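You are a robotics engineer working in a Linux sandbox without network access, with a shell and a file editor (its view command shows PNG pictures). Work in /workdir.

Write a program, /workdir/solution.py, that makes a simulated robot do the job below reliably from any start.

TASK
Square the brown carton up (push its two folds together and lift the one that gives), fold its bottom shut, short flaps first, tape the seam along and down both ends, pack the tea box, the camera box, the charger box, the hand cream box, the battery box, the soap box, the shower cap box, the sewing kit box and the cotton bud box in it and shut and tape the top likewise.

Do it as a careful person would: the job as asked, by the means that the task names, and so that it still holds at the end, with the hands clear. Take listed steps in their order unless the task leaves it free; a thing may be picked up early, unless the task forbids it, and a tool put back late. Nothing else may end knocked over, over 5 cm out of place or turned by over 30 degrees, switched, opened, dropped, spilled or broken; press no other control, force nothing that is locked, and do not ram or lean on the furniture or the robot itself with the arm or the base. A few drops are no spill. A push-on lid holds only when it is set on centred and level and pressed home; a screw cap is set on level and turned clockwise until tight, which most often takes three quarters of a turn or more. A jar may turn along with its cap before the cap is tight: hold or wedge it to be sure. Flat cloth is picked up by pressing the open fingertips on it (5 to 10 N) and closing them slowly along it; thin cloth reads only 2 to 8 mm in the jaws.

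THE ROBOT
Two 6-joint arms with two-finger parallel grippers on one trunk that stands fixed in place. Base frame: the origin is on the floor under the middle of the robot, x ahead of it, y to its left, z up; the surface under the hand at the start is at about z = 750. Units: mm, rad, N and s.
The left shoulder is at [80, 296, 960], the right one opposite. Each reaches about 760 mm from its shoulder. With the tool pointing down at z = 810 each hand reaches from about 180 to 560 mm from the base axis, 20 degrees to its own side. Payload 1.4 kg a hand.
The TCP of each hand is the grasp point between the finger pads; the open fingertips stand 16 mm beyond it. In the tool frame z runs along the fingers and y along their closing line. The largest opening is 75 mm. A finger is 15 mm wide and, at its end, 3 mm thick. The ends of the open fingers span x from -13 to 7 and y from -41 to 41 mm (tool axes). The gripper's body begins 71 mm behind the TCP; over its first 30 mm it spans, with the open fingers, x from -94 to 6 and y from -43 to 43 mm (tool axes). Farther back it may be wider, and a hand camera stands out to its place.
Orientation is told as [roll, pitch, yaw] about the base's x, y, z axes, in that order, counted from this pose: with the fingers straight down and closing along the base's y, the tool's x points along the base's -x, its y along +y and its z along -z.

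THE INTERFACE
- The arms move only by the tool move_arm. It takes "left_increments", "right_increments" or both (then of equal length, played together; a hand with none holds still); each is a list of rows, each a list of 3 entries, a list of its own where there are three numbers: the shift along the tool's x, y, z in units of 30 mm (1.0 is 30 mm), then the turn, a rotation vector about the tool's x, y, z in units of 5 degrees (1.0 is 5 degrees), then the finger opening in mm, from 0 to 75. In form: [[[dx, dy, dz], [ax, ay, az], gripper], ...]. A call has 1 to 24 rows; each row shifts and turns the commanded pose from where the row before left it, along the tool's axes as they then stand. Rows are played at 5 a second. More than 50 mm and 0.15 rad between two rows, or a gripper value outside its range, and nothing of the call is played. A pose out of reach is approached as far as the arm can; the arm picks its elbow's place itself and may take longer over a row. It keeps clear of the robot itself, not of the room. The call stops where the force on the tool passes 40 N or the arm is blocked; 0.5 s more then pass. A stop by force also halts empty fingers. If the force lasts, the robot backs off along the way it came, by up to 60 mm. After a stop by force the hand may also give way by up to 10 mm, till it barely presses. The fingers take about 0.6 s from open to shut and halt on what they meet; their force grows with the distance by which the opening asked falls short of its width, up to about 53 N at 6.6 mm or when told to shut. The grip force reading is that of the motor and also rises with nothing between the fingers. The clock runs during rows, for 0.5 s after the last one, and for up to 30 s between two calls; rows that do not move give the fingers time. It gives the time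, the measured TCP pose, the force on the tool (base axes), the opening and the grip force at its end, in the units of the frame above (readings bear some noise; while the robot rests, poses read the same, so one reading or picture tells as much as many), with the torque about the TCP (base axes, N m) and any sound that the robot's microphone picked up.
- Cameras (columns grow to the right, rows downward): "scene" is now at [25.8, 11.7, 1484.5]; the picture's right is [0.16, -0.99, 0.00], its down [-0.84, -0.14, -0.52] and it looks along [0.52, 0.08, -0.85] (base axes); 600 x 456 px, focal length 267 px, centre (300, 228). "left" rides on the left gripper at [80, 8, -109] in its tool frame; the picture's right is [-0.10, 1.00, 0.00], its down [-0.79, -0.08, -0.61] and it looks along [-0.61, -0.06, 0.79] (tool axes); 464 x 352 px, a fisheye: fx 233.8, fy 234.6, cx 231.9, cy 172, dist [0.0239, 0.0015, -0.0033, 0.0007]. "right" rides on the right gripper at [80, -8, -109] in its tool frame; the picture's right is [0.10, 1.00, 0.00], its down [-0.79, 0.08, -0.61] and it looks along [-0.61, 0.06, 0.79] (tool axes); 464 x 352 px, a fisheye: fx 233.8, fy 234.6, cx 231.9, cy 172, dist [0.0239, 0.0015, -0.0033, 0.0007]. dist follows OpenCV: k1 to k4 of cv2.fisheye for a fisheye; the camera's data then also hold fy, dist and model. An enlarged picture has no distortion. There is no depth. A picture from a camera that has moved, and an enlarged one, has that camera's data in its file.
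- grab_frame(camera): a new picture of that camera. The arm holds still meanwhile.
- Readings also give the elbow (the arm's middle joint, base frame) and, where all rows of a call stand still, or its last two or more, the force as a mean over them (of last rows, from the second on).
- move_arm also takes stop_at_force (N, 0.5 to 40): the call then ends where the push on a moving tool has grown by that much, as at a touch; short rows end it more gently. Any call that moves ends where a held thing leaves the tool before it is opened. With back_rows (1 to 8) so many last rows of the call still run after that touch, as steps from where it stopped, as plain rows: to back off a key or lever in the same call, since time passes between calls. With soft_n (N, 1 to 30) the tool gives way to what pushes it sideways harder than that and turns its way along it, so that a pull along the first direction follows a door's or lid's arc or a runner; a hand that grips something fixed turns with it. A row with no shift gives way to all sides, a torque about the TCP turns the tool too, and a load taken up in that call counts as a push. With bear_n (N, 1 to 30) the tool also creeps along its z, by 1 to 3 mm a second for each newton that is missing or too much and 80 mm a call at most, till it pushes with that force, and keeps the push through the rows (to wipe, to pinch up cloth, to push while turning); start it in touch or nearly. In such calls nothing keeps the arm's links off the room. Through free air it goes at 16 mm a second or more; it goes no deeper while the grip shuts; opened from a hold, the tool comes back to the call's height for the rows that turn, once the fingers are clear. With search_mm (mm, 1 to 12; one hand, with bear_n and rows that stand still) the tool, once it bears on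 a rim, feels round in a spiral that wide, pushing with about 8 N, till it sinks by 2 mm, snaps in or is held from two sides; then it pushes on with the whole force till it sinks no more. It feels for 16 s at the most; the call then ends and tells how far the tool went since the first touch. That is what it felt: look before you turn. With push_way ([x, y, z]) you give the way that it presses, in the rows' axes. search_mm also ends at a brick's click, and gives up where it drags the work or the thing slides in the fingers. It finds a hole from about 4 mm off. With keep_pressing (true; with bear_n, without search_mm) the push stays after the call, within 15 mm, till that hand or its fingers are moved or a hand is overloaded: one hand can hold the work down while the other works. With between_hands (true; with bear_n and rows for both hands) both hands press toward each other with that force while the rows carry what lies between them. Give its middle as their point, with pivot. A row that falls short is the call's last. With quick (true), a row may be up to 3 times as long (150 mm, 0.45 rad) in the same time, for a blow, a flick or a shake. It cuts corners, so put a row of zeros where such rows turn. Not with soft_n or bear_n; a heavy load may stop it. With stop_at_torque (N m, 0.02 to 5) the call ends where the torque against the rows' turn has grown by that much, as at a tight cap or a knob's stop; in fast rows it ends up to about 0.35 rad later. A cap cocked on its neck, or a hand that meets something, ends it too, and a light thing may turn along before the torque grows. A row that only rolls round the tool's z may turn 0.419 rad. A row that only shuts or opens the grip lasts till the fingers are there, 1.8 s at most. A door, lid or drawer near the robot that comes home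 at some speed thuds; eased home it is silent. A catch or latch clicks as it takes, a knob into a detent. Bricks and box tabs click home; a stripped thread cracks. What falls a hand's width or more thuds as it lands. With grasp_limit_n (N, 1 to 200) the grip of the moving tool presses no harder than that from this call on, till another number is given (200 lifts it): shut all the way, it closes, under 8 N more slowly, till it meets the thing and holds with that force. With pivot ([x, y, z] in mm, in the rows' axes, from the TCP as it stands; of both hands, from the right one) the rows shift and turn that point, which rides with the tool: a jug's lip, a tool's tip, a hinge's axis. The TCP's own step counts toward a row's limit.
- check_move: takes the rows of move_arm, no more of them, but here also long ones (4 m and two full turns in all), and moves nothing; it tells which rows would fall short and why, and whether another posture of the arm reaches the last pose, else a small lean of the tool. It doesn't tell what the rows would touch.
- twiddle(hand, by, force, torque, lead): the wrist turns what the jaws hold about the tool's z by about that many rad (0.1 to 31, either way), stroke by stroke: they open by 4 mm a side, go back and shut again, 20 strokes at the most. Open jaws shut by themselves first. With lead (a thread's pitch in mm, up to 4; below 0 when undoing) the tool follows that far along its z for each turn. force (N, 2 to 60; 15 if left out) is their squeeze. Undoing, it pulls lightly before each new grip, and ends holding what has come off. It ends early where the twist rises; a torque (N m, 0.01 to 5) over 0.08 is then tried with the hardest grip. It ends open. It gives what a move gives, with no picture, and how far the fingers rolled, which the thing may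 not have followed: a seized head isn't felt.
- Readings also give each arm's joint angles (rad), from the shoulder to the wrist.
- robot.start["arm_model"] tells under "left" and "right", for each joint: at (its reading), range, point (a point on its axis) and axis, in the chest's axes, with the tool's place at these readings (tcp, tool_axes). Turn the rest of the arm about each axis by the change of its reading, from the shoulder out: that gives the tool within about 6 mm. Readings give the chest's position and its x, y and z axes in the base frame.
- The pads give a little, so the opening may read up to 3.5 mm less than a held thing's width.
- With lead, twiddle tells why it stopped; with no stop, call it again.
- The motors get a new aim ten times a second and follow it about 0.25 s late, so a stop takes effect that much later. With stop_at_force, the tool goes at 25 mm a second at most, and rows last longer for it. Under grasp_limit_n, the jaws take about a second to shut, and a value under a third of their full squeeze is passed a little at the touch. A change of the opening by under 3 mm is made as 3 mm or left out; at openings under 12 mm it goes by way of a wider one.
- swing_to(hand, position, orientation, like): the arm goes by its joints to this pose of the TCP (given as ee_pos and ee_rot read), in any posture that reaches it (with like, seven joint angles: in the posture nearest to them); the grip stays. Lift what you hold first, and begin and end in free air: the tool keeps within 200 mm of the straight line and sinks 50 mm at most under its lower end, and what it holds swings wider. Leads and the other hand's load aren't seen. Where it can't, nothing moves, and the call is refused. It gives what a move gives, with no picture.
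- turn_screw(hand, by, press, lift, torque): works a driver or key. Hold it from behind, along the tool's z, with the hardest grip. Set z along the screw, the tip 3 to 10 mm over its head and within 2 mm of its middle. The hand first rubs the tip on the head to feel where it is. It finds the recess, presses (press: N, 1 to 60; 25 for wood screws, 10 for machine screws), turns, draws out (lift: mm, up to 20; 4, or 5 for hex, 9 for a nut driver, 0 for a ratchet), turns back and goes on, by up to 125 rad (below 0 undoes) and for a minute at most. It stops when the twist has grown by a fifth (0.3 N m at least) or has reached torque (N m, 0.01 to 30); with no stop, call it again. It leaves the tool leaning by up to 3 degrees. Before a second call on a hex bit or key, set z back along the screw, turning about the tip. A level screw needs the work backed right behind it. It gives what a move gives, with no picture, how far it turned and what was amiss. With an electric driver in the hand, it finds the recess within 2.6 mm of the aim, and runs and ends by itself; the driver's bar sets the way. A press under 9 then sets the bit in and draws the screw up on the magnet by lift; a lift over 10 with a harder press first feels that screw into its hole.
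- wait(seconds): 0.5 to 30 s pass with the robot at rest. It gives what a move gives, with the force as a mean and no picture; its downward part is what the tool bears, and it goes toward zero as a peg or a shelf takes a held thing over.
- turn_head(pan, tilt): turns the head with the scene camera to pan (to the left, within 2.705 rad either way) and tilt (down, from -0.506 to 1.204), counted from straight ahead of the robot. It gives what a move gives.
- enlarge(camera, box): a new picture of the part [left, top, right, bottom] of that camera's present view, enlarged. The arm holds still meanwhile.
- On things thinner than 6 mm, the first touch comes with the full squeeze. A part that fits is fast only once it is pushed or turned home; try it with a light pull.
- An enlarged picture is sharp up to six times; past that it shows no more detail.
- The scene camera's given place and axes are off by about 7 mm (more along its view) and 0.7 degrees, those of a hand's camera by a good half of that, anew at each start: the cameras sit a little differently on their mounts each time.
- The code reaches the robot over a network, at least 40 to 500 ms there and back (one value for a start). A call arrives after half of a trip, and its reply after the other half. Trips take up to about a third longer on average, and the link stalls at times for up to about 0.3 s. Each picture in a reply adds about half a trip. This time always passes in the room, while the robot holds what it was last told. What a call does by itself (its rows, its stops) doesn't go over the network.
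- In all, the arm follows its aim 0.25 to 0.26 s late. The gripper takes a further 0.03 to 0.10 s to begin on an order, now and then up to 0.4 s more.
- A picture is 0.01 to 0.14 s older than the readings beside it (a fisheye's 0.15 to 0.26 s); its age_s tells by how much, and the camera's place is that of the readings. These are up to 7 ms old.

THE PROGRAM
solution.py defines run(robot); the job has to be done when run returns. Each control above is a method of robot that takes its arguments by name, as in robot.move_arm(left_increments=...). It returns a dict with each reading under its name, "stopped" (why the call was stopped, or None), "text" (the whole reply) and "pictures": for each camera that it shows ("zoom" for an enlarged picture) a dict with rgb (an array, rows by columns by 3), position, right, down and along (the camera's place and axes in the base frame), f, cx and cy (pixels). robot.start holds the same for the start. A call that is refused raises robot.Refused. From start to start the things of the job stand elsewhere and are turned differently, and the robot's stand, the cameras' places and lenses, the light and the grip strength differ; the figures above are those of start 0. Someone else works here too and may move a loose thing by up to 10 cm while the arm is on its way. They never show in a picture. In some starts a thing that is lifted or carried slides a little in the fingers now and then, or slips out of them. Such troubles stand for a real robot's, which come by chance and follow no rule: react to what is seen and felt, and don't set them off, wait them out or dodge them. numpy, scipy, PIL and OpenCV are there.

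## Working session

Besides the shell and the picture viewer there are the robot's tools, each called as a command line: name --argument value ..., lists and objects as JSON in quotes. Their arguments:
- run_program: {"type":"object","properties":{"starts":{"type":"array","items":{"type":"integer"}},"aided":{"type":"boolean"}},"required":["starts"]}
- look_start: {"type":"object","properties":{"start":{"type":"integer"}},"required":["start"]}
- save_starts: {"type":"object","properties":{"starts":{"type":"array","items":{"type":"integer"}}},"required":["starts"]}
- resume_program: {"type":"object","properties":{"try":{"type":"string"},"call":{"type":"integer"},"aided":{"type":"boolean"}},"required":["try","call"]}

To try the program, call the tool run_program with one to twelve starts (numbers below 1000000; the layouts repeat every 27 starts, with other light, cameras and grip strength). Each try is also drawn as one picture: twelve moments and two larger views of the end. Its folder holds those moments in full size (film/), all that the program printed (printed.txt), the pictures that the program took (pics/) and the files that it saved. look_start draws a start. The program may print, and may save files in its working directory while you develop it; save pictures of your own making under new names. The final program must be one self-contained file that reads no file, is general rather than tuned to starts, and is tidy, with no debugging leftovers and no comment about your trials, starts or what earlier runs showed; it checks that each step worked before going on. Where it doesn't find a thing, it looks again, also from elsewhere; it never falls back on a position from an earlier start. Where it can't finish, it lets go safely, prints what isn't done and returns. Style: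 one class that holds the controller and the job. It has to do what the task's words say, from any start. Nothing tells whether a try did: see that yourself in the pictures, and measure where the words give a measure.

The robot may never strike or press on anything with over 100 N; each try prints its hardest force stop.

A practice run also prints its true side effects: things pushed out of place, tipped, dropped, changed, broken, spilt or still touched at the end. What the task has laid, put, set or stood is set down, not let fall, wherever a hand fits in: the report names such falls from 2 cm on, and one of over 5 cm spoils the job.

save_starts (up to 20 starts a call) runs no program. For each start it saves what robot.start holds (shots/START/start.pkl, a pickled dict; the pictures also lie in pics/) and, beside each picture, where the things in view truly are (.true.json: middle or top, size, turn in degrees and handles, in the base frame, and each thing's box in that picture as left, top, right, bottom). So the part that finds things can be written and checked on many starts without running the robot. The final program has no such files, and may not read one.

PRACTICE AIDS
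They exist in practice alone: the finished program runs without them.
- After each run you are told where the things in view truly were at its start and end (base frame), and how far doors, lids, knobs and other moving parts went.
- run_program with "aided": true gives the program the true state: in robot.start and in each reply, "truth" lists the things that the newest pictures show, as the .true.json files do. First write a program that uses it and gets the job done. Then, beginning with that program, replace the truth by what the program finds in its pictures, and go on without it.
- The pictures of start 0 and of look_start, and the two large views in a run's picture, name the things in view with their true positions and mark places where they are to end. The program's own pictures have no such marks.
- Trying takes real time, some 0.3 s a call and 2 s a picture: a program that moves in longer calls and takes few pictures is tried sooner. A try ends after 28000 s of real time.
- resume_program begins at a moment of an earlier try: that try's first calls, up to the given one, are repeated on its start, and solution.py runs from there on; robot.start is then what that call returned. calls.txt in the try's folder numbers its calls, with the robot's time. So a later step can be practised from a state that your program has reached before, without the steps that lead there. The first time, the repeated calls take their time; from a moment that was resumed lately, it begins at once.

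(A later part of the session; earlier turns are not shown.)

View /workdir/tmp/a.png

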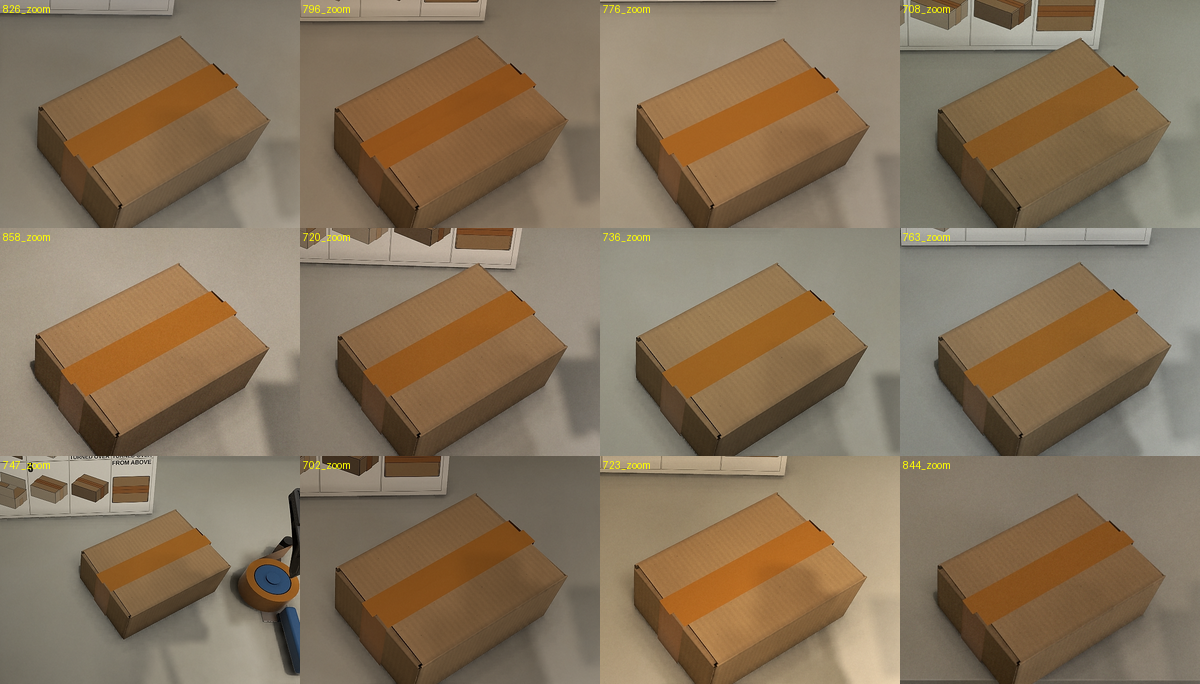

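```bash
cd /workdir && sed -n 70,112p runs/154_start1041/log.txt | cut -c1-230; echo; sed -n 118,136p runs/154_start1049/log.txt | cut -c1-230; grep -n "fall\|fell\|drop" runs/154_*/printed.txt | head
```

```text
354 charg l grasp c=3 pitch=80 at=[564. 194. 767.] d=[ 2. -3.  5.],-2 sc=1.4 None
361 carton 407 -35 2 90 -35 -34 1 -1 S q=0.90 
l tip=[ 30. -36. -67.] err=[-0.  2.  0.] op=47.1 
373 hand  l grasp c=1 pitch=75 at=[587. 312. 768.] d=[-2. -4. -1.],-0 sc=1.6 None
387 hand  l grasp c=0 pitch=89 at=[450. 412. 768.] d=[2. 1. 5.],-1 sc=1.7 None
    err pick [-2. -2. -3.] op 34.8
394 carton 407 -35 2 90 -35 -35 1 -1 S q=0.89 
l tip=[-38. -40. -66.] err=[1. 1. 2.] op=34.8 
406 batte l grasp c=0 pitch=89 at=[285. 494. 764.] d=[-1. -2. -6.],1 sc=2.4 None
STOP 408 stopped in row 1 (left hand): the force on the tool passed its limit at 49 N (the readings are from after the 
TROUBLE 408 pack:2156 pick:1970 settle:797 move:671 play:744 halt:759
Trouble: stopped in row 1 (left hand): the force on the tool passed its limit at 49 N (the readings are from after the stop)
419 carton 405 -35 2 90 -35 -35 1 -1 S q=0.89 
425 carton 403 -36 3 90 -37 -33 0 -3 S q=0.89 
428 batte l grasp c=0 pitch=89 at=[285. 494. 764.] d=[-2. -3. -7.],-0 sc=2.5 None
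STOP 430 stopped in row 1 (left hand): the force on the tool passed its limit at 53 N (the readings are from after the 
TROUBLE 430 pack:2156 pick:1970 settle:797 move:671 play:744 halt:759
Trouble: stopped in row 1 (left hand): the force on the tool passed its limit at 53 N (the readings are from after the stop)
441 carton 404 -35 2 90 -35 -34 -1 -1 S q=0.88 
447 carton 403 -36 3 90 -37 -33 0 -3 S q=0.88 
450 batte l grasp c=0 pitch=89 at=[285. 494. 764.] d=[-3. -1. -5.],0 sc=2.5 None
STOP 452 stopped in row 1 (left hand): the force on the tool passed its limit at 49 N (the readings are from after the 
TROUBLE 452 pack:2156 pick:1970 settle:797 move:671 play:744 halt:759
Trouble: stopped in row 1 (left hand): the force on the tool passed its limit at 49 N (the readings are from after the stop)
463 carton 402 -36 3 90 -36 -34 0 -3 S q=0.88 
469 carton 403 -36 3 90 -36 -33 0 -3 S q=0.88 
472 batte l grasp c=0 pitch=89 at=[285. 494. 764.] d=[-1. -3. -7.],-0 sc=2.5 None
482 carton 403 -36 3 90 -36 -34 0 -2 S q=0.88 
l tip=[-37.  35. -34.] err=[2. 3. 4.] op=44.9 
496 soap l grasp c=12 pitch=83 at=[383. 466. 762.] d=[ 3. -4.  4.],-0 sc=1.5 None
503 carton 405 -35 3 90 -36 -34 1 -2 S q=0.87 
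l tip=[-35. -43. -37.] err=[ 1. -0.  2.] op=43.9 
516 showe l grasp c=0 pitch=80 at=[544. 475. 762.] d=[ 3. -4.  4.],-0 sc=1.8 None
523 carton 404 -35 2 90 -36 -34 -1 -2 S q=0.88 
l tip=[ 31.  36. -33.] err=[2. 1. 3.] op=41.3 
536 sewin l grasp c=0 pitch=80 at=[490. 339. 760.] d=[ 4. -2.  0.],-0 sc=2.5 None
543 carton 404 -35 2 90 -35 -34 -1 -1 S q=0.88 
l tip=[ 27. -41. -47.] err=[-3. -2.  2.] op=39.0 
556 cotto l grasp c=6 pitch=76 at=[575. 401. 761.] d=[ 2. -4.  2.],0 sc=1.8 None
    err pick [1. 0. 5.] op 62.0
564 carton 404 -35 2 90 -36 -34 -1 -1 S q=0.88 
l tip=[ 26. -40. -26.] err=[-3. -0. -2.] op=39.0 
576 carton 404 -35 2 90 -35 -34 2 -2 S q=0.88 

632 lays ['rip'] rip l tip=[-79.  63.   6.] err=[ 1. -1. -4.] op=0.0 r tip=[-108.    0.   20.] err=[2. 0. 1.] op=21.8 
635 lays ['rip', 'snap', 'rip'] rip, snap, rip l tip=[-79.  63.   6.] err=[ 1. -1. -4.] op=0.0 r tip=[-137.    1.  -50.] err=[-0.  1.  0.] op=21.8 
649 carton 463 -172 29 90 90 90 85 87 S q=0.82  snap
650 tape heard True covered 1.00
--ck 650 taped2 t 1242.1
652 gun [ 390. -583.] 29 m=0.83 None
STOP 656 stopped in row 5 (right hand): the force on the tool passed its limit at 40 N (the readings are from after the
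TROUBLE 656 <lambda>:2211 shift_gun:1151 grasp_gun:1134 move:671 play:744 halt:759
Trouble: stopped in row 5 (right hand): the force on the tool passed its limit at 40 N (the readings are from after the stop)
667 carton 462 -170 29 90 90 90 82 85 S q=0.80 
669 gun [ 390. -577.] 30 m=0.83 None
STOP 676 stopped in row 3 (right hand): the force on the tool passed its limit at 40 N (the readings are from after the
TROUBLE 676 <lambda>:2211 shift_gun:1154 release:1079 move:671 play:744 halt:759
Trouble: stopped in row 3 (right hand): the force on the tool passed its limit at 40 N (the readings are from after the stop)
687 carton 463 -172 29 90 90 90 85 87 S q=0.81 
689 gun [ 370. -428.] -2 m=0.51 None
691 gun [ 360. -438.] -2 m=0.83 None
The carton is packed and taped.
```

```bash
cd /workdir && cat src/e_boxes.py
```

```text
    # ---------------------------------------------------------------- choosing grasps

    def obstacles(self, name):
        return {other: block for other, block in {**self.boxes, **self.fixtures}.items() if other != name}

    def awkwardness(self, hand, name, p, R, opening):
        """A cost for each of many poses by reach and clearance, and the thing that is nearest to the hand."""
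        margin = np.minimum(inverse(hand, p, R)[1], inverse(hand, p + LIFT * Z, R)[1])
        cost = 100 * np.maximum(0.15 - margin, 0) + 1000 * (margin < 0.03)
        nearest, within = np.full(len(p), '', object), margin >= 0.03
        p, R = p[within], R[within]
        points = p[:, None] + np.concatenate(hand_parts(opening)) @ R.transpose(0, 2, 1)
        camera, obstacles = points[:, -8:], self.obstacles(name)
        gaps = np.array([gap(block, points).min(1) for block in obstacles.values()])
        room = np.minimum(gap(self.fixtures['wall'], points).min(1),
                          gap(self.fixtures['lever'], np.linspace(arm_base(hand), p - R @ WRIST, 12)).min(0) - 45)
        cost[within] += (2 * np.maximum(14 - gaps.min(0), 0) + 3 * np.maximum(TABLE + 12 - camera[..., 2].min(1), 0)
                         + 5 * np.maximum(((190, 882) - points[..., ::2]).min(2).max(1), 0) + 8 * np.maximum(15 - room, 0))
        nearest[within] = np.array(list(obstacles))[gaps.argmin(0)]
        return cost, nearest

    def grasp_poses(self, name, across, options):
        """Tool poses across one of a box's sides for rows of (flip, skew, pitch, offset, depth)."""
        box, (flip, skew, pitch, offset, depth) = self.boxes[name], options.T
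        along = box.yaw + 90 * (1 - across) + flip
        R = tool_axes(heading(along + skew) * cos(pitch)[:, None] - np.outer(sin(pitch), Z), -heading(along + skew))
        tip = box.centre + np.outer(box.half[2] - depth + 6 * cos(pitch), Z) + heading(along) * (8 * cos(pitch) + offset)[:, None]
        return tip - R @ TIP, R

    def best_of(self, hand, name, across, options, dislike):
        (p, R), width = self.grasp_poses(name, across, options), 2 * self.boxes[name].half[across]
        opening = min(75, width + 22)
        cost, nearest = self.awkwardness(hand, name, p, R, opening)
        best = np.argmin(cost + dislike)
        return Grasp((cost + dislike)[best], hand, name, p[best], R[best], opening, width, nearest[best])

    def best_grasp(self, hand, name):
        half, grasps = self.boxes[name].half, []
        flip, skew, pitch, off, raised = grid((0, 180), (-16, -8, 0, 8, 16), (95, 85, 75, 66, 58, 52, 46, 42),
                                              (0, 0.4, 0.8), (0, 6)).T
        for across in (0, 1):
            options = np.c_[flip, skew, pitch, off * (6 - half[1 - across]), min(26, 2 * half[2] - 4) - raised]
            dislike = (0.1 * np.abs(pitch - 78) + 0.4 * np.abs(skew) + 10 * off ** 2 + 0.6 * raised
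                       + 1.2 * np.maximum(2 * half[across] / cos(skew) + 15 * np.abs(sin(skew)) - 54, 0))
            grasps.append(self.best_of(hand, name, across, options, dislike))
        return min(grasps)

    def pull_shift(self, hand, name):
        out = (self.boxes[name].centre - arm_base(hand)) * (1, 1, 0)
        return -unit(out) * np.clip(norm(out) - 650, 35, 70)

    def best_pull(self, hand, name):
        """For a box too far to grasp: the upper finger's pad on its top, the lower finger before it."""
        box = self.boxes[name]
        pitch, swing, roll, off, aside = grid((36, 40, 44, 48, 52, 56), (-14, 0, 14), (-90, 90), np.arange(0, 29, 3),
                                              np.arange(-16, 17, 4)).T
        azimuth = bearing(box.centre - arm_base(hand)) + swing
        R = tool_axes(heading(azimuth) * cos(pitch)[:, None] - np.outer(sin(pitch), Z), -Z) @ turn(Z, roll)
        tip = box.centre + box.half[2] * Z - heading(azimuth) * off[:, None] + heading(azimuth + 90) * aside[:, None]
        opening = np.minimum((2 * box.half[2] - 4) / cos(pitch) - 3, 60)
        down = -R[..., 1] * np.sign(R[:, 2:, 1]) * opening[:, None]
        inset = (box.half - np.abs((tip - box.centre) @ turn(Z, box.yaw)))[:, :2].min(1)
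        room = np.minimum(gap(box, tip + down + 5 * R[..., 0]), gap(box, tip + down - 5 * R[..., 0]))
        pulled = corners(box, (-1, 0, 1), (-1, 0, 1), (-0.8,)) + self.pull_shift(hand, name)
        blocked = min(gap(block, pulled).min() for block in self.obstacles(name).values()) < -3
        cost = 12 + 14 * blocked + 2 * np.maximum(box.half[2] + 3 - inset, 0) + 3 * np.maximum(4 - room, 0) + 0.2 * np.abs(aside)
        p, good = tip + down / 2 - R @ TIP, np.argsort(cost + 1000 * (inverse(hand, tip - R @ TIP, R)[1] < 0.03))[:300]
        extra, nearest = self.awkwardness(hand, name, p[good], R[good], 40)
        best = np.argmin(cost[good] + extra)
        i = good[best]
        return Grasp(cost[i] + extra[best], hand, name, p[i], R[i], opening[i], 0, nearest[best])

    def best_place(self, grasp, spots, dislike, need=6):
        """Which of the spots to set a grasped box on: the cost, the box's centre and the turn that it gets.

        need is the most that it costs if the box is awkward to take from there for packing."""
        def cost_of(p, R):
            return self.awkwardness(grasp.hand, grasp.name, centre + Q @ (p - box.centre), Q @ R, grasp.opening)[0]

        box, others = self.boxes[grasp.name], self.obstacles(grasp.name).values()
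        crowding = np.maximum(box.half[:2].min() + 30 - np.min([gap(block, spots + 15 * Z) for block in others], 0), 0)
        index, swing = grid(np.argsort(dislike + crowding)[:150], np.arange(-60, 61, 15)).T
        index = index.astype(int)
        centre = spots[index] + box.half[2] * Z
        angle = bearing((centre - arm_base(grasp.hand)).T) + swing - bearing(grasp.R[:, 2] - grasp.R[:, 0])
        Q = turn(Z, angle)
        outline = centre[:, None] + (grid((-1, 0, 1), (-1, 0, 1), (-0.2,)) * box.half) @ turn(Z, -box.yaw - angle)
        room = np.min([gap(block, outline).min(1) for block in others], 0)
        cost = cost_of(grasp.p, grasp.R) + 1.2 * np.maximum(30 - room, 0) + 1000 * (room < 5) + 0.04 * np.abs(swing) + dislike[index]
        if grasp.hand == LEFT:
            poses = self.grasp_poses(grasp.name, *self.packing_options(grasp.name, 3))
            cost += np.minimum(np.minimum(*map(cost_of, *poses)), need)
        best = cost.argmin()
        return cost[best], centre[best], angle[best]

    # ---------------------------------------------------------------- clearing the work area

    def stowed(self, centre, margin=0):
        """Whether a box there is clear of the carton's work area and easy for the left hand to reach."""
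        return ((centre[..., 1] > self.lane + 205 + margin + 3 * (centre[..., 2] - TABLE))
                & (gap(OPEN_CARTON, centre) > 58 + margin) & (norm((centre - arm_base(LEFT))[..., :2]) < 635 - margin))

    def free_spots(self, name):
        """Places to stow a box on, and how much each is in the way of the work or of reaching other boxes."""
        spots = grid(np.arange(290, 680, 16), np.arange(self.lane + 247, 620, 16), (TABLE,))
        spots = spots[self.stowed(spots + self.boxes[name].half[2] * Z, 13) & (gap(self.table, spots) < -48)
                      & (gap(self.fixtures['wall'], spots) > 75)]
        dislike = 0.1 * np.maximum(self.lane + 290 - spots[:, 1], 0) - 0.012 * norm(spots - vec(430, 100, TABLE))
        for other, box in self.boxes.items():
            out = box.centre - arm_base(LEFT)
            if other != name and not self.stowed(box.centre) and box.centre[1] > -20 and norm(out[:2]) > 620:
                lane = Block(box.centre - 120 * heading(bearing(out)), bearing(out), vec(120, 35, 100))
                dislike += np.clip(45 - gap(lane, spots), 0, 40)
        return spots, dislike

    def relay_spots(self):
        """Places on the flat carton where the left hand can take a box over, and how far they are for it."""
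        spots = np.array([self.at(a, b, 12) for a, b in grid(range(-75, 60, 20), range(-90, 91, 20))])
        return spots, 0.08 * np.abs(norm((spots - arm_base(LEFT))[:, :2]) - 520)

    def next_clearing(self):
        """The easiest next move toward having all boxes stowed; None when they are."""
        options = []
        for name, box in self.boxes.items():
            if not self.stowed(box.centre):
                for hand in HANDS if box.centre[2] - box.half[2] < TABLE + 6 else (LEFT,):
                    grasp = self.best_grasp(hand, name)
                    options.append(grasp._replace(cost=grasp.cost + 6 * (hand == RIGHT)))
                    if 640 < norm((box.centre - arm_base(hand))[:2]) < 770:
                        options.append(self.best_pull(hand, name))
        options = [grasp._replace(cost=grasp.cost + 12 * self.tried[grasp.hand, grasp.name, grasp.width]) for grasp in options]
        best = min(options, default=None)
        if best and best.cost > 30 and best.nearest in self.boxes and self.stowed(self.boxes[best.nearest].centre):
            blocker = self.best_grasp(LEFT, best.nearest)
            return min(best, blocker._replace(cost=blocker.cost + 25 * self.tried[LEFT, blocker.name, blocker.width]))
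        return best

    # ---------------------------------------------------------------- moving boxes

    def limit_grip(self, hand, newtons):
        self.call('move_arm', grasp_limit_n=newtons, **{hand + '_increments': [[[0, 0, 0], [0, 0, 0], self.want[hand][2]]]})

    def aim(self, grasp):
        """Looks at a box from above the grasp. Gives the grasp corrected, or None if the box is elsewhere."""
        hand, box = grasp.hand, self.boxes[grasp.name]
        p, R = self.want[hand][:2]
        vantage = grasp.p + LIFT * Z - 45 * grasp.R[:, 2] * (1, 1, 0)
        height = 950 if 'carton' in self.fixtures else 875
        self.swing(**{hand: [loose_way(hand, np.r_[p[:2], max(p[2], height)], R),
                             loose_way(hand, np.r_[vantage[:2], height], grasp.R, grasp.opening)]})
        self.move(**{hand: loose_way(hand, vantage, grasp.R)})
        view = self.look(hand)
        seen, score = max((fit_box(view, box._replace(yaw=box.yaw + quarter), (7, 7, 4, 4), 18)
                           for quarter in (0, 90)[:1 + (grasp.name == 'tea')]), key=lambda match: match[1])
        seen = seen._replace(centre=view.position + RANGE * (seen.centre - view.position))
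        self.report(grasp, box, seen, score)
        needed = max((0.75 if grasp.name in PALE else 0.95) - 0.1 * self.unseen[grasp.name], 0.5)
        if score < needed or abs(seen.centre[2] - box.centre[2]) > 13:
            self.unseen[grasp.name] += 1
            self.boxes[grasp.name], score = self.spot_box(view, grasp.name)
            if score < 0.9 or norm(self.boxes[grasp.name].centre - box.centre) < 10:
                self.boxes[grasp.name] = box
                self.find_again(grasp.name)
            return None
        self.unseen[grasp.name] = 0
        self.boxes[grasp.name] = seen._replace(centre=np.r_[seen.centre[:2], box.centre[2]])
        if norm(seen.centre - box.centre) > 22 or abs(seen.yaw - box.yaw) > 12:
            return None
        Q = turn(Z, seen.yaw - box.yaw)
        return grasp._replace(p=seen.centre + Q @ (grasp.p - box.centre), R=Q @ grasp.R)

    def find_again(self, *needed):
        """Takes the hands out of the way and looks for all boxes that are still on the table."""
        self.rise(height=950 if 'carton' in self.fixtures else 865)
        self.find_boxes(*needed)
        if 'flat' in self.fixtures:
            self.see_flat(self.flat.centre, 25)
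            for name, box in self.boxes.items():
                ray, raised = self.head.position - box.centre, 12 * (gap(self.flat, box.centre * (1, 1, 0) + TABLE * Z) < 0)
                self.boxes[name] = box._replace(centre=box.centre + ray / ray[2] * (TABLE + raised + box.half[2] - box.centre[2]))

    def holds(self, grasp):
        return abs(self.opening(grasp.hand) - grasp.width + 1) < 6

    def lost(self, grasp):
        """Whether a carried box has slipped out; it is then looked for."""
        if self.holds(grasp):
            return False
        self.forget(grasp.hand)
        self.move(**{grasp.hand: way(grip=grasp.opening)})
        self.find_again(grasp.name)
        return True

    def lower(self, hand, p, *heights):
        """Takes a hand straight down to a place, by way of heights above it where it is trimmed."""
        for height in heights:
            self.move(15, **{hand: way(p + height * Z)})
            self.retrim(hand)
        self.move(10, **{hand: way(p)})

    def pick(self, grasp):
        """Grasps a box and lifts it. Gives the grasp as it was made, or None."""
        hand = grasp.hand
        self.move(**{hand: way(grasp.p + 52 * Z, grasp.R)})
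        self.settle(hand, tolerance=4)
        self.lower(hand, grasp.p, 40, 30)
        self.brief(hand)
        if 4 < -self.miss(hand)[2] < 12:
            self.retrim(hand)
            self.move(**{hand: way()})
        if -self.miss(hand)[2] < 7:
            self.move(**{hand: way(grip=0)})
            self.brief(hand)
            made = grasp._replace(p=self.pose(hand)[0])
            if self.holds(grasp):
                self.move(15, **{hand: way(grasp.p + LIFT * Z)})
                if self.holds(grasp):
                    self.taken[hand] = made.p, made.R
                    return made
        return self.move(**{hand: [way(grip=75), way(grasp.p + LIFT * Z)]})

    def put(self, grasp, centre, angle):
        """Carries a box low over the table and sets it down."""
        hand, box = grasp.hand, self.boxes[grasp.name]
        base, Q = arm_base(hand), turn(Z, wrap(angle))
        a, b = grasp.p - base, centre + Q @ (grasp.p - box.centre) - base
        path = []
        for share in np.linspace(0, 1, 5)[1:]:
            radius, azimuth = ((1 - share) * vec(norm(a[:2]), bearing(a)) + share * vec(norm(b[:2]), bearing(b)))
            path.append(way(base + radius * heading(azimuth) + (max(a[2], b[2]) + LIFT) * Z, turn(Z, share * wrap(angle)) @ grasp.R))
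        outline = np.concatenate([p + np.concatenate(hand_parts(75)) @ R.T for p, R, _, _ in path[:-1]])
        if 'carton' in self.fixtures and gap(self.fixtures['carton'], outline).min() < 10:
            path = [loose_way(hand, p + 130 * Z, R) for p, R, _, _ in [self.want[hand], *path]] + path[-1:]
        self.move(25, **{hand: path})
        if self.lost(grasp):
            return
        self.lower(hand, base + b - 3 * Z, 30, 15)
        self.brief(hand)
        self.forget(hand)
        self.move(**{hand: [way(grip=grasp.opening), way(base + b + LIFT * Z)]})
        self.boxes[grasp.name] = Block(centre, box.yaw + angle, box.half)

    def pull(self, grasp):
        """Draws a box nearer under a finger's pad."""
        hand, shift = grasp.hand, self.pull_shift(grasp.hand, grasp.name)
        self.move(**{hand: way(grasp.p + 38 * Z, grasp.R)})
        self.settle(hand)
        self.move(8, pressing=True, **{hand: [way(grasp.p), way(force=-4 * Z), way(grasp.p + shift, force=1.5 * unit(shift) - 4 * Z),
                                              way(), way(grasp.p + 1.2 * shift + LIFT * Z)]})
        self.find_again(grasp.name)

    def shift_box(self, grasp, *places):
        """One try at pulling a box nearer or at setting it on the best of the places."""
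        self.tried[grasp.hand, grasp.name, grasp.width] += 1
        grasp = self.aim(grasp)
        if grasp and not grasp.width:
            self.pull(grasp)
        elif grasp:
            cost, centre, angle = self.best_place(grasp, *places)
            if cost > 500:
                raise RuntimeError(f'there is no room for the {grasp.name} box')
            grasp = self.pick(grasp)
            if grasp:
                self.put(grasp, centre, angle)

    def clear_work_area(self):
        """Stows all boxes on the left; the right hand passes those that only it can reach by way of the flat carton."""
        last = LEFT
        for hand in HANDS:
            self.limit_grip(hand, 12)
        for _ in range(45):
            grasp = self.next_clearing()
            if grasp is None:
                return self.rise(last, height=865)
            if grasp.cost > 500:
                raise RuntimeError(f'the {grasp.name} box is out of reach')
            if grasp.hand != last:
                self.rise(last, height=865)
                last = grasp.hand
            self.shift_box(grasp, *(self.free_spots(grasp.name) if last == LEFT else self.relay_spots()))
        raise RuntimeError('the boxes cannot be cleared away')
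```

```bash
cd /workdir && cat src/b_motion.py; grep -n "^40[5-9] \|^41[01] " runs/154_start1041/calls.txt | cut -c1-500; cat tmp/raw.py
```

```text
class Packer:
    """The controller and the job. A step that cannot be done raises RuntimeError."""

    def __init__(self, robot):
        self.robot = robot
        self.reading = robot.start
        self.sounds, self.boxes, self.fixtures = [], {}, {}
        self.tried, self.unseen, self.stacks = Counter(), Counter(), Counter()
        self.gun, self.gun_home, self.headroom, self.astray, self.taken = None, None, 1025, set(), {}
        self.squared = self.creased = self.sealed = self.taped = self.upright = False
        self.offset = {hand: np.zeros(6) for hand in HANDS}
        self.mount = {camera: np.zeros(6) for camera in (*HANDS, 'scene')}
        self.trim = {hand: np.zeros(6) for hand in HANDS}
        self.felt = {hand: np.zeros(6) for hand in HANDS}
        self.drift = {hand: np.zeros(6) for hand in HANDS}
        self.contact = {hand: TIP for hand in HANDS}
        self.load = {hand: (0.0, ZERO) for hand in HANDS}
        self.sent = {hand: self.read_pose(hand) for hand in HANDS}
        self.want = {hand: way(*self.pose(hand), min(75.0, self.opening(hand))) for hand in HANDS}

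    # ---------------------------------------------------------------- readings

    def call(self, control, **arguments):
        reply = getattr(self.robot, control)(**arguments)
        if 'left_ee_pos' in reply:
            self.reading = reply
        self.sounds += [line for line in reply['text'].split('\n') if line.startswith('heard')]
        return reply

    def read_pose(self, hand):
        R = Rotation.from_euler('xyz', self.reading[hand + '_ee_rot']).as_matrix() @ DOWN
        return vec(*self.reading[hand + '_ee_pos']), R

    def joints(self, hand):
        return inverse(hand, *self.read_pose(hand))[0] + self.offset[hand] + self.felt[hand] - PLAY * self.drift[hand]

    def pose(self, hand):
        return forward(hand, self.joints(hand))

    def opening(self, hand):
        return self.reading[hand + '_opening']

    # ---------------------------------------------------------------- motion

    def filled(self, hand, path):
        ways = [self.want[hand]]
        for step in path if isinstance(path, list) else [path]:
            ways.append(tuple(old if new is None else new for old, new in zip(ways[-1], step)))
        return ways

    def move(self, step=30, by_joints=False, fragile=False, pressing=False, **paths):
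        """Takes the hands through their waypoints together."""
        ways = {hand: self.filled(hand, path) for hand, path in paths.items()}
        rows = {hand: [] for hand in ways}
        for i in range(1, max(map(len, ways.values()))):
            legs = {hand: (w[min(i - 1, len(w) - 1)], w[min(i, len(w) - 1)]) for hand, w in ways.items()}
            count = 1
            for hand, (a, b) in legs.items():
                p, R = forward(hand, self.leg(hand, a, b, 16, by_joints))
                angle = norm(rotvec(R[1:] @ R[:-1].transpose(0, 2, 1))).max()
                count = max(count, 16 * norm(np.diff(p, axis=0)).max() / step, 16 * angle / min(0.13, step / 130),
                            norm(b[3] - a[3]) / 4, 4 * (abs(b[2] - a[2]) > 2))
            count = int(np.ceil(count - 0.01))
            for hand, (a, b) in legs.items():
                q = self.leg(hand, a, b, count, by_joints)
                rows[hand] += [(q[k], b[2], a[3] + (b[3] - a[3]) * k / count) for k in range(1, count + 1)]
        self.play(rows, fragile, pressing)

    def swing(self, step=42, **paths):
        """A longer move through free air, after which what was learnt at the last place no longer holds."""
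        for hand in paths:
            self.trim[hand], self.felt[hand] = np.zeros((2, 6))
        self.move(step, by_joints=True, **paths)
        for hand in self.astray & set(paths):
            self.astray.remove(hand)
            self.restate(hand)

    def restate(self, hand):
        """Gives a hand its commanded pose outright, which is known only roughly after a call that ended early."""
        p, R = self.sent[hand]
        try:
            self.call('swing_to', hand=hand, position=p.tolist(), like=self.reading[hand + '_joint angles'],
                      orientation=Rotation.from_matrix(R @ DOWN).as_euler('xyz').tolist())
        except self.robot.Refused:
            self.astray.add(hand)

    @staticmethod
    def leg(hand, a, b, count, by_joints):
        share = np.linspace(0, 1, count + 1)[:, None]
        if by_joints:
            q, margin = inverse(hand, np.array([a[0], b[0]]), np.array([a[1], b[1]]))
            q = q[0] + share * (q[1] - q[0])
        else:
            R = a[1] @ Rotation.from_rotvec(share * rotvec(a[1].T @ b[1])).as_matrix()
            q, margin = inverse(hand, a[0] + share * (b[0] - a[0]), R)
        if margin[1:].min() < min(margin[0], 0) - 0.06:
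            raise RuntimeError(f'the {hand} hand cannot reach {np.round(b[0])}')
        return np.clip(q, LOW, HIGH)

    def aims(self, hand, rows):
        """The poses to command for rows of (joints, grip, force), allowing for softness and friction."""
        q = np.array([row[0] for row in rows])
        weight, centre = self.load[hand]
        extra = give(hand, q, np.array([row[2] for row in rows]), self.contact[hand])
        extra += give(hand, q, weight * Z, centre) + self.trim[hand] - self.offset[hand] - self.felt[hand]
        last = inverse(hand, *self.want[hand][:2])[0]
        for i, now in enumerate(q):
            self.drift[hand] = np.clip(self.drift[hand] + (now - last) / 0.003, -1, 1)
            extra[i] += (LAG + PLAY) * self.drift[hand]
            last = now
        return list(zip(*forward(hand, np.clip(q + extra, LOW + 0.003, HIGH - 0.003))))

    def play(self, rows, fragile, pressing):
        """Sends rows to the arms. A lost grip ends it only if fragile, a jolt only if not pressing."""
        total = len(next(iter(rows.values())))
        done = stops = 0
        while done < total:
            part = {hand: rows[hand][done:done + 20] for hand in rows}
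            aims = {hand: self.aims(hand, part[hand]) for hand in part}
            steps, source = self.increments(aims, part)
            for first in range(0, len(source), 24):
                reply = self.call('move_arm', **{hand + '_increments': steps[hand][first:first + 24] for hand in part})
                short = re.findall(r'(left|right) hand out of reach.*?row (\d+).*?short by ([\d.]+) mm', reply['text'])
                halt = re.search(r'row (\d+)', reply['stopped'] or '')
                row = int(halt[1]) if halt else int(short[0][1]) if short else 24
                last = source[min(first + row, len(source)) - 1]
                if short or reply['stopped']:
                    break
            for hand in part:
                q, grip, force = part[hand][last]
                self.want[hand] = (*forward(hand, q), grip, force)
                self.sent[hand] = aims[hand][last]
            done += last + 1
            if reply['stopped']:
                stops += 1
                self.astray.update(HANDS)
                self.sent = {hand: self.read_pose(hand) for hand in HANDS}
                harmless = not fragile if 'left the tool' in reply['stopped'] else pressing and 'force' in reply['stopped']
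                if stops > 3 or not harmless:
                    self.halt(reply['stopped'].split(';')[0])
                for hand in HANDS:
                    rows.setdefault(hand, [(inverse(hand, *self.want[hand][:2])[0], *self.want[hand][2:])] * total)
                done -= 1
            elif short:
                for hand, _, _ in short:
                    self.astray.add(hand)
                    extra = inverse(hand, *self.sent[hand])[0] - part[hand][last][0]
                    self.sent[hand] = forward(hand, self.joints(hand) + extra)
                if max(float(gap) for _, _, gap in short) > 25:
                    self.halt('a hand could not get there')

    def halt(self, reason):
        for hand in HANDS:
            self.want[hand] = way(*self.pose(hand), self.want[hand][2])
        raise RuntimeError(reason)

    def increments(self, aims, rows):
        """Commanded poses as rows of move_arm, split where too long, and the pose that each row leads to."""
        steps, source, last = {hand: [] for hand in aims}, [], dict(self.sent)
        for i in range(len(next(iter(aims.values())))):
            gaps = {hand: (aims[hand][i][0] - last[hand][0], rotvec(last[hand][1].T @ aims[hand][i][1]))
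                    for hand in aims}
            count = int(max(max(norm(shift) / 49, norm(twist) / 0.148) for shift, twist in gaps.values())) + 1
            source += [i] * count
            for hand, (shift, twist) in gaps.items():
                for k in range(count):
                    R = last[hand][1] @ Rotation.from_rotvec(twist * k / count).as_matrix()
                    steps[hand].append([(R.T @ shift / count / 30).tolist(),
                                        (np.degrees(twist) / count / 5).tolist(), float(rows[hand][i][1])])
                last[hand] = aims[hand][i]
        return steps, source

    def miss(self, hand):
        """From where the hand's working point is to where it is wanted."""
        (p, R), (q, Q) = self.pose(hand), self.want[hand][:2]
        return q - p + (Q - R) @ self.contact[hand]

    def retrim(self, hand):
        """Trims the commands of a hand in free air by what its joints miss, and gives that."""
        miss = inverse(hand, *self.want[hand][:2])[0] - self.joints(hand)
        sent = inverse(hand, *self.sent[hand])[0]
        self.trim[hand] = np.clip(self.trim[hand] + np.clip(0.9 * miss, LOW - sent, HIGH - sent), -0.1, 0.1)
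        return miss

    def settle(self, *hands, tolerance=2.5):
        """Brings hands in free air to read where they are wanted."""
        for _ in range(3):
            off = [hand for hand in hands if norm(self.miss(hand)) > tolerance]
            if not off:
                return
            for hand in off:
                self.drift[hand] = np.clip(self.drift[hand] + self.retrim(hand) / 0.008, -1, 1)
            self.move(**dict.fromkeys(off, way()))

    def correct(self, hand, shift):
        """Takes a hand to be that far from where it reads."""
        p, R = self.pose(hand)
        self.felt[hand] = self.felt[hand] + inverse(hand, p + shift, R)[0] - inverse(hand, p, R)[0]

    def feel(self, hand, normal, limit=15):
        """Corrects a hand's readings by the face that it presses on, which is where the hand is wanted."""
        self.correct(hand, normal * np.clip(self.miss(hand) @ normal, -limit, limit))

    def shifted(self, hand, shift, grip=None):
        return way(self.want[hand][0] + shift, None, grip)

    def withdrawn(self, hand, distance):
        p, R = self.want[hand][:2]
        return loose_way(hand, p - distance * R[:, 2], R)

    def relax(self):
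        """Takes the strain out of both arms: they are to stay where they are."""
        self.move(**{hand: way(*self.pose(hand)) for hand in HANDS})
405:405 724.1 s move_arm
406:406 724.1 s grab_frame
407:407 725.0 s move_arm
408:408 725.9 s move_arm
409:409 726.7 s move_arm
410:410 728.7 s move_arm
411:411 729.4 s move_arm
import sys; sys.path.insert(0,'/workdir/dev')
from off import *
ims=[kept(f'runs/{sys.argv[1]}*t{a.split(":")[0]}/v_{int(a.split(":")[1]):04d}_*')[1] for a in sys.argv[3:]]
tile(ims,min(len(ims),int(1500/600/float(sys.argv[2]))),float(sys.argv[2]))
```

```bash
cd /workdir && ls runs/154_start1041 | grep -v "^v_" | head -30; ls runs/154_start1041 | grep "^v_0[34]" | tr '\n' ' '; cat dev/d.py | head -80; grep -n "batte" runs/154_start1041/log.txt | cut -c1-200
```

```text
calls.txt
ck_124_189.5.pkl
ck_158_251.2.pkl
ck_170_278.6.pkl
ck_185_309.9.pkl
ck_196_333.1.pkl
ck_222_386.7.pkl
ck_271_480.7.pkl
ck_27_42.7.pkl
ck_298_540.5.pkl
ck_303_551.2.pkl
ck_42_64.9.pkl
ck_576_960.9.pkl
ck_592_993.3.pkl
ck_610_1027.4.pkl
ck_621_1050.6.pkl
ck_649_1104.7.pkl
ck_679_1151.4.pkl
ck_737_1255.7.pkl
film
film.png
log.txt
pics
printed.txt
solution.py
src_all.py
src_d.py
src_e1.py
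v_0303_carton.pkl v_0309_carton.pkl v_0312_box.pkl v_0319_carton.pkl v_0333_box.pkl v_0340_carton.pkl v_0354_box.pkl v_0361_carton.pkl v_0373_box.pkl v_0387_box.pkl v_0394_carton.pkl v_0406_box.pkl v_0419_carton.pkl v_0425_carton.pkl v_0428_box.pkl v_0441_carton.pkl v_0447_carton.pkl v_0450_box.pkl v_0463_carton.pkl v_0469_carton.pkl v_0472_box.pkl v_0482_carton.pkl v_0496_box.pkl import sys, pickle, glob, time, os
np.set_printoptions(precision=1,suppress=True,linewidth=200)
class Dev(Packer):
    def __init__(s,robot,resume=None,old=None):
        s.T={}; s.n=0; s.cam=None
        Packer.__init__(s,robot)
        s.note(robot.start)
        if resume=='auto':
            import pickle
            key=(round(robot.start['t'],1),tuple(robot.start['left_ee_pos']),tuple(robot.start['right_ee_pos'])); resume=None
            if 'DRY' in globals(): f=DRYCK
            else: f=max((f for f in glob.glob(f'/workdir/runs/1*/ck_*_*.pkl')+glob.glob(f'/workdir/runs/2*/ck_*_*.pkl') if abs(float(f[:-4].split('_')[-1])-key[0])<2 and np.allclose(pickle.load(open(f,'rb'))['key'],key[1]+key[2],atol=2)),key=os.path.getmtime)
            s.__dict__.update(pickle.load(open(f,'rb'))); s.tr=0; s.n0=s.n
        if resume:
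            s.__dict__.update(pickle.load(open(glob.glob(f'/workdir/runs/{resume[0]:03d}_*{resume[2] if len(resume)>2 else ""}/ck_{resume[1]}.pkl')[0],'rb')))
        if old:
            cmd,grip,mem,s.n,s.T=pickle.load(open(glob.glob(f'/workdir/runs/{old[0]:03d}_*/ck_{old[1]}.pkl')[0],'rb')); s.cam=mem.get('cam')
            s.sent={h:tuple(cmd[h][:2]) for h in HANDS}; s.want={h:way(*cmd[h][:2],grip[h]) for h in HANDS}
    def note(s,r):
        for t in r.get('truth') or []: s.T[t['name']]=t
        if r.get('pictures'): s.lasttruth=r.get('truth') or []
        if 'scene' in r.get('pictures',{}): s.cam={k:v for k,v in r['pictures']['scene'].items() if k!='rgb'}
    def call(s,c,**a):
        r=Packer.call(s,c,**a); s.n+=1; s.note(r)
        if r.get('stopped'): print('STOP',s.n,r['stopped'][:110])
        for l in r['text'].split('\n'):
            if not l.startswith(('t:','left_','right_','chest','head pan','heard','left joints','right joints','stopped','stops so')) and c=='move_arm' and l.strip(): print('TEXT',s.n,l[:200])
        return r
    def ck(s,tag=''):
        s.key=(*s.reading['left_ee_pos'],*s.reading['right_ee_pos']); s.stage=tag
        pickle.dump({k:v for k,v in s.__dict__.items() if k not in('robot','reading','last')},open(f'ck_{s.n}_{round(s.reading["t"],1)}.pkl','wb')); print('--ck',s.n,tag,'t',s.reading['t'])
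    def view_of(s,c,pic):
        v=Packer.view_of(s,c,pic); s.last=(c,pic,v.position,v.axes,np.packbits(v.clear>0)); return v
    def keep(s,kind,*a): pickle.dump((s.last,getattr(s,'table_tint',None),a),open(f'v_{s.n:04d}_{kind}.pkl','wb'))
    def report(s,g,box,seen,score):
        t=s.T.get(g.name+' box'); s.keep('box',g,box,seen,t)
        print(f"{s.n} {g.name[:5]} {g.hand[0]} {'grasp' if g.width else 'pull'} c={g.cost:.0f} pitch={np.degrees(np.arcsin(-g.R[2,2])):.0f} at={box.centre.round()} d={(seen.centre-box.centre).round()},{seen.yaw-box.yaw:.0f} sc={score:.1f}",t and f"true={(seen.centre-t['centre']).round()},{wrap(seen.yaw-t['yaw'],180):.0f} tilt={t.get('tilt')}")
    def report_carton(s,x,fit):
        st,f=fit[2:]
        out=''; tr=None
        if s.reading.get('truth') or s.T:
            s.T={t['name']:t for t in s.lasttruth}|{k:v for k,v in s.T.items() if 'carton' not in k}
            if any('brown carton' in k for k in s.T):
                oo,R,sh,n=s.tcarton(); c=oo+R@vec(85*cos(sh),0,86*sin(sh)); ax=R[:,2]@(Z if st[0] else heading(f[3]))
                tr=(c,bearing(R[:,0])+90,sh if ax>0 else 180-sh); out=f'err={(f[:2]-c[:2]).round()} {f[3]-tr[1]:.1f} sh{f[4]-tr[2]:.0f}'
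        s.keep('carton',st,x,f,tr); print(f'{s.n} carton',*f[[0,1,3,4,5,6,7,8] if sum(abs(f[5:]))>2 else [0,1,3,4]].round().astype(int),'SL'[st[0]],f'q={fit.quality:.2f}',out,end=''); s.ang2()
    def calibrate(s,sv):
        print('sightings',[len(sv[h][0]) for h in HANDS],[bool(sv[h][1].any()) for h in HANDS]); Packer.calibrate(s,sv)
        print('cal',*[np.degrees(s.offset[h]) for h in HANDS],*s.mount.values())
        if s.T: print('world',np.mean([b.centre-s.T[n+' box']['centre'] for n,b in s.boxes.items() if n+' box' in s.T],0))
    def brief(s,h=None):
        if h:
            e=s.pose(h)[0]-s.want[h][0]
            if norm(e)>3.5: print('    err',sys._getframe(1).f_code.co_name,e.round(),'op',s.opening(h))
            return
        for h in HANDS:
            p,R=s.pose(h); c,C=s.want[h][:2]; d=p+R@s.contact[h]-s.origin; e=p+R@s.contact[h]-c-C@s.contact[h]; A=np.c_[s.u,s.v,Z]
            if abs(d@s.u)<260: print(f'{h[0]} tip={(d@A).round()} err={(e@A).round()} op={s.opening(h)}',end=' ')
        print()
    def show(s,*hs,tag=''):
        for h in hs or HANDS:
            p,R=s.pose(h); c,C=s.want[h][:2]
            print(f"{tag} {h[0]} p={p} err={p-c} {np.degrees(rotvec(R@C.T))} F={s.reading[h+'_wrist_force']} op={s.opening(h)}")
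    def pic(s,c='scene'): return s.call('grab_frame',camera=c)['pictures'][c]
    def zo(s,P,w=130):
        from vis import proj
        if s.cam is None: s.pic()
        u=np.clip(proj(s.cam,P),[w,w*.76],[600-w,456-w*.76]); s.T={k:v for k,v in s.T.items() if 'carton' not in k}
        s.call('enlarge',camera='scene',box=[int(b) for b in(u[0]-w,u[1]-w*.76,u[0]+w,u[1]+w*.76)]); s.ang()
    def ang(s):
        print('   ',{''.join(w[0] for w in n.replace('brown carton ','').replace('back','Back').split()):round(t['now']) for n,t in sorted(s.T.items()) if 'now' in t}, [s.T['brown carton'][k] for k in('centre','yaw','tilt')] if 'brown carton' in s.T else None,[x[7:] for x in s.sounds]); s.sounds=[]

    # ---- truth in place of vision
    def fresh(s,P=None,w=150):
        s.T={k:v for k,v in s.T.items() if 'carton' not in k}
        if P is None: s.pic()
        else:
            from vis import proj
            if s.cam is None: s.pic()
            u=np.clip(proj(s.cam,P),[w,w*.76],[600-w,456-w*.76]); s.call('enlarge',camera='scene',box=[int(b) for b in(u[0]-w,u[1]-w*.76,u[0]+w,u[1]+w*.76)])
16:75 batte l grasp c=10 pitch=52 at=[658. 132. 764.] d=[ 4. -2.  4.],-0 sc=2.2 None
78:406 batte l grasp c=0 pitch=89 at=[285. 494. 764.] d=[-1. -2. -6.],1 sc=2.4 None
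84:428 batte l grasp c=0 pitch=89 at=[285. 494. 764.] d=[-2. -3. -7.],-0 sc=2.5 None
90:450 batte l grasp c=0 pitch=89 at=[285. 494. 764.] d=[-3. -1. -5.],0 sc=2.5 None
96:472 batte l grasp c=0 pitch=89 at=[285. 494. 764.] d=[-1. -3. -7.],-0 sc=2.5 None
```

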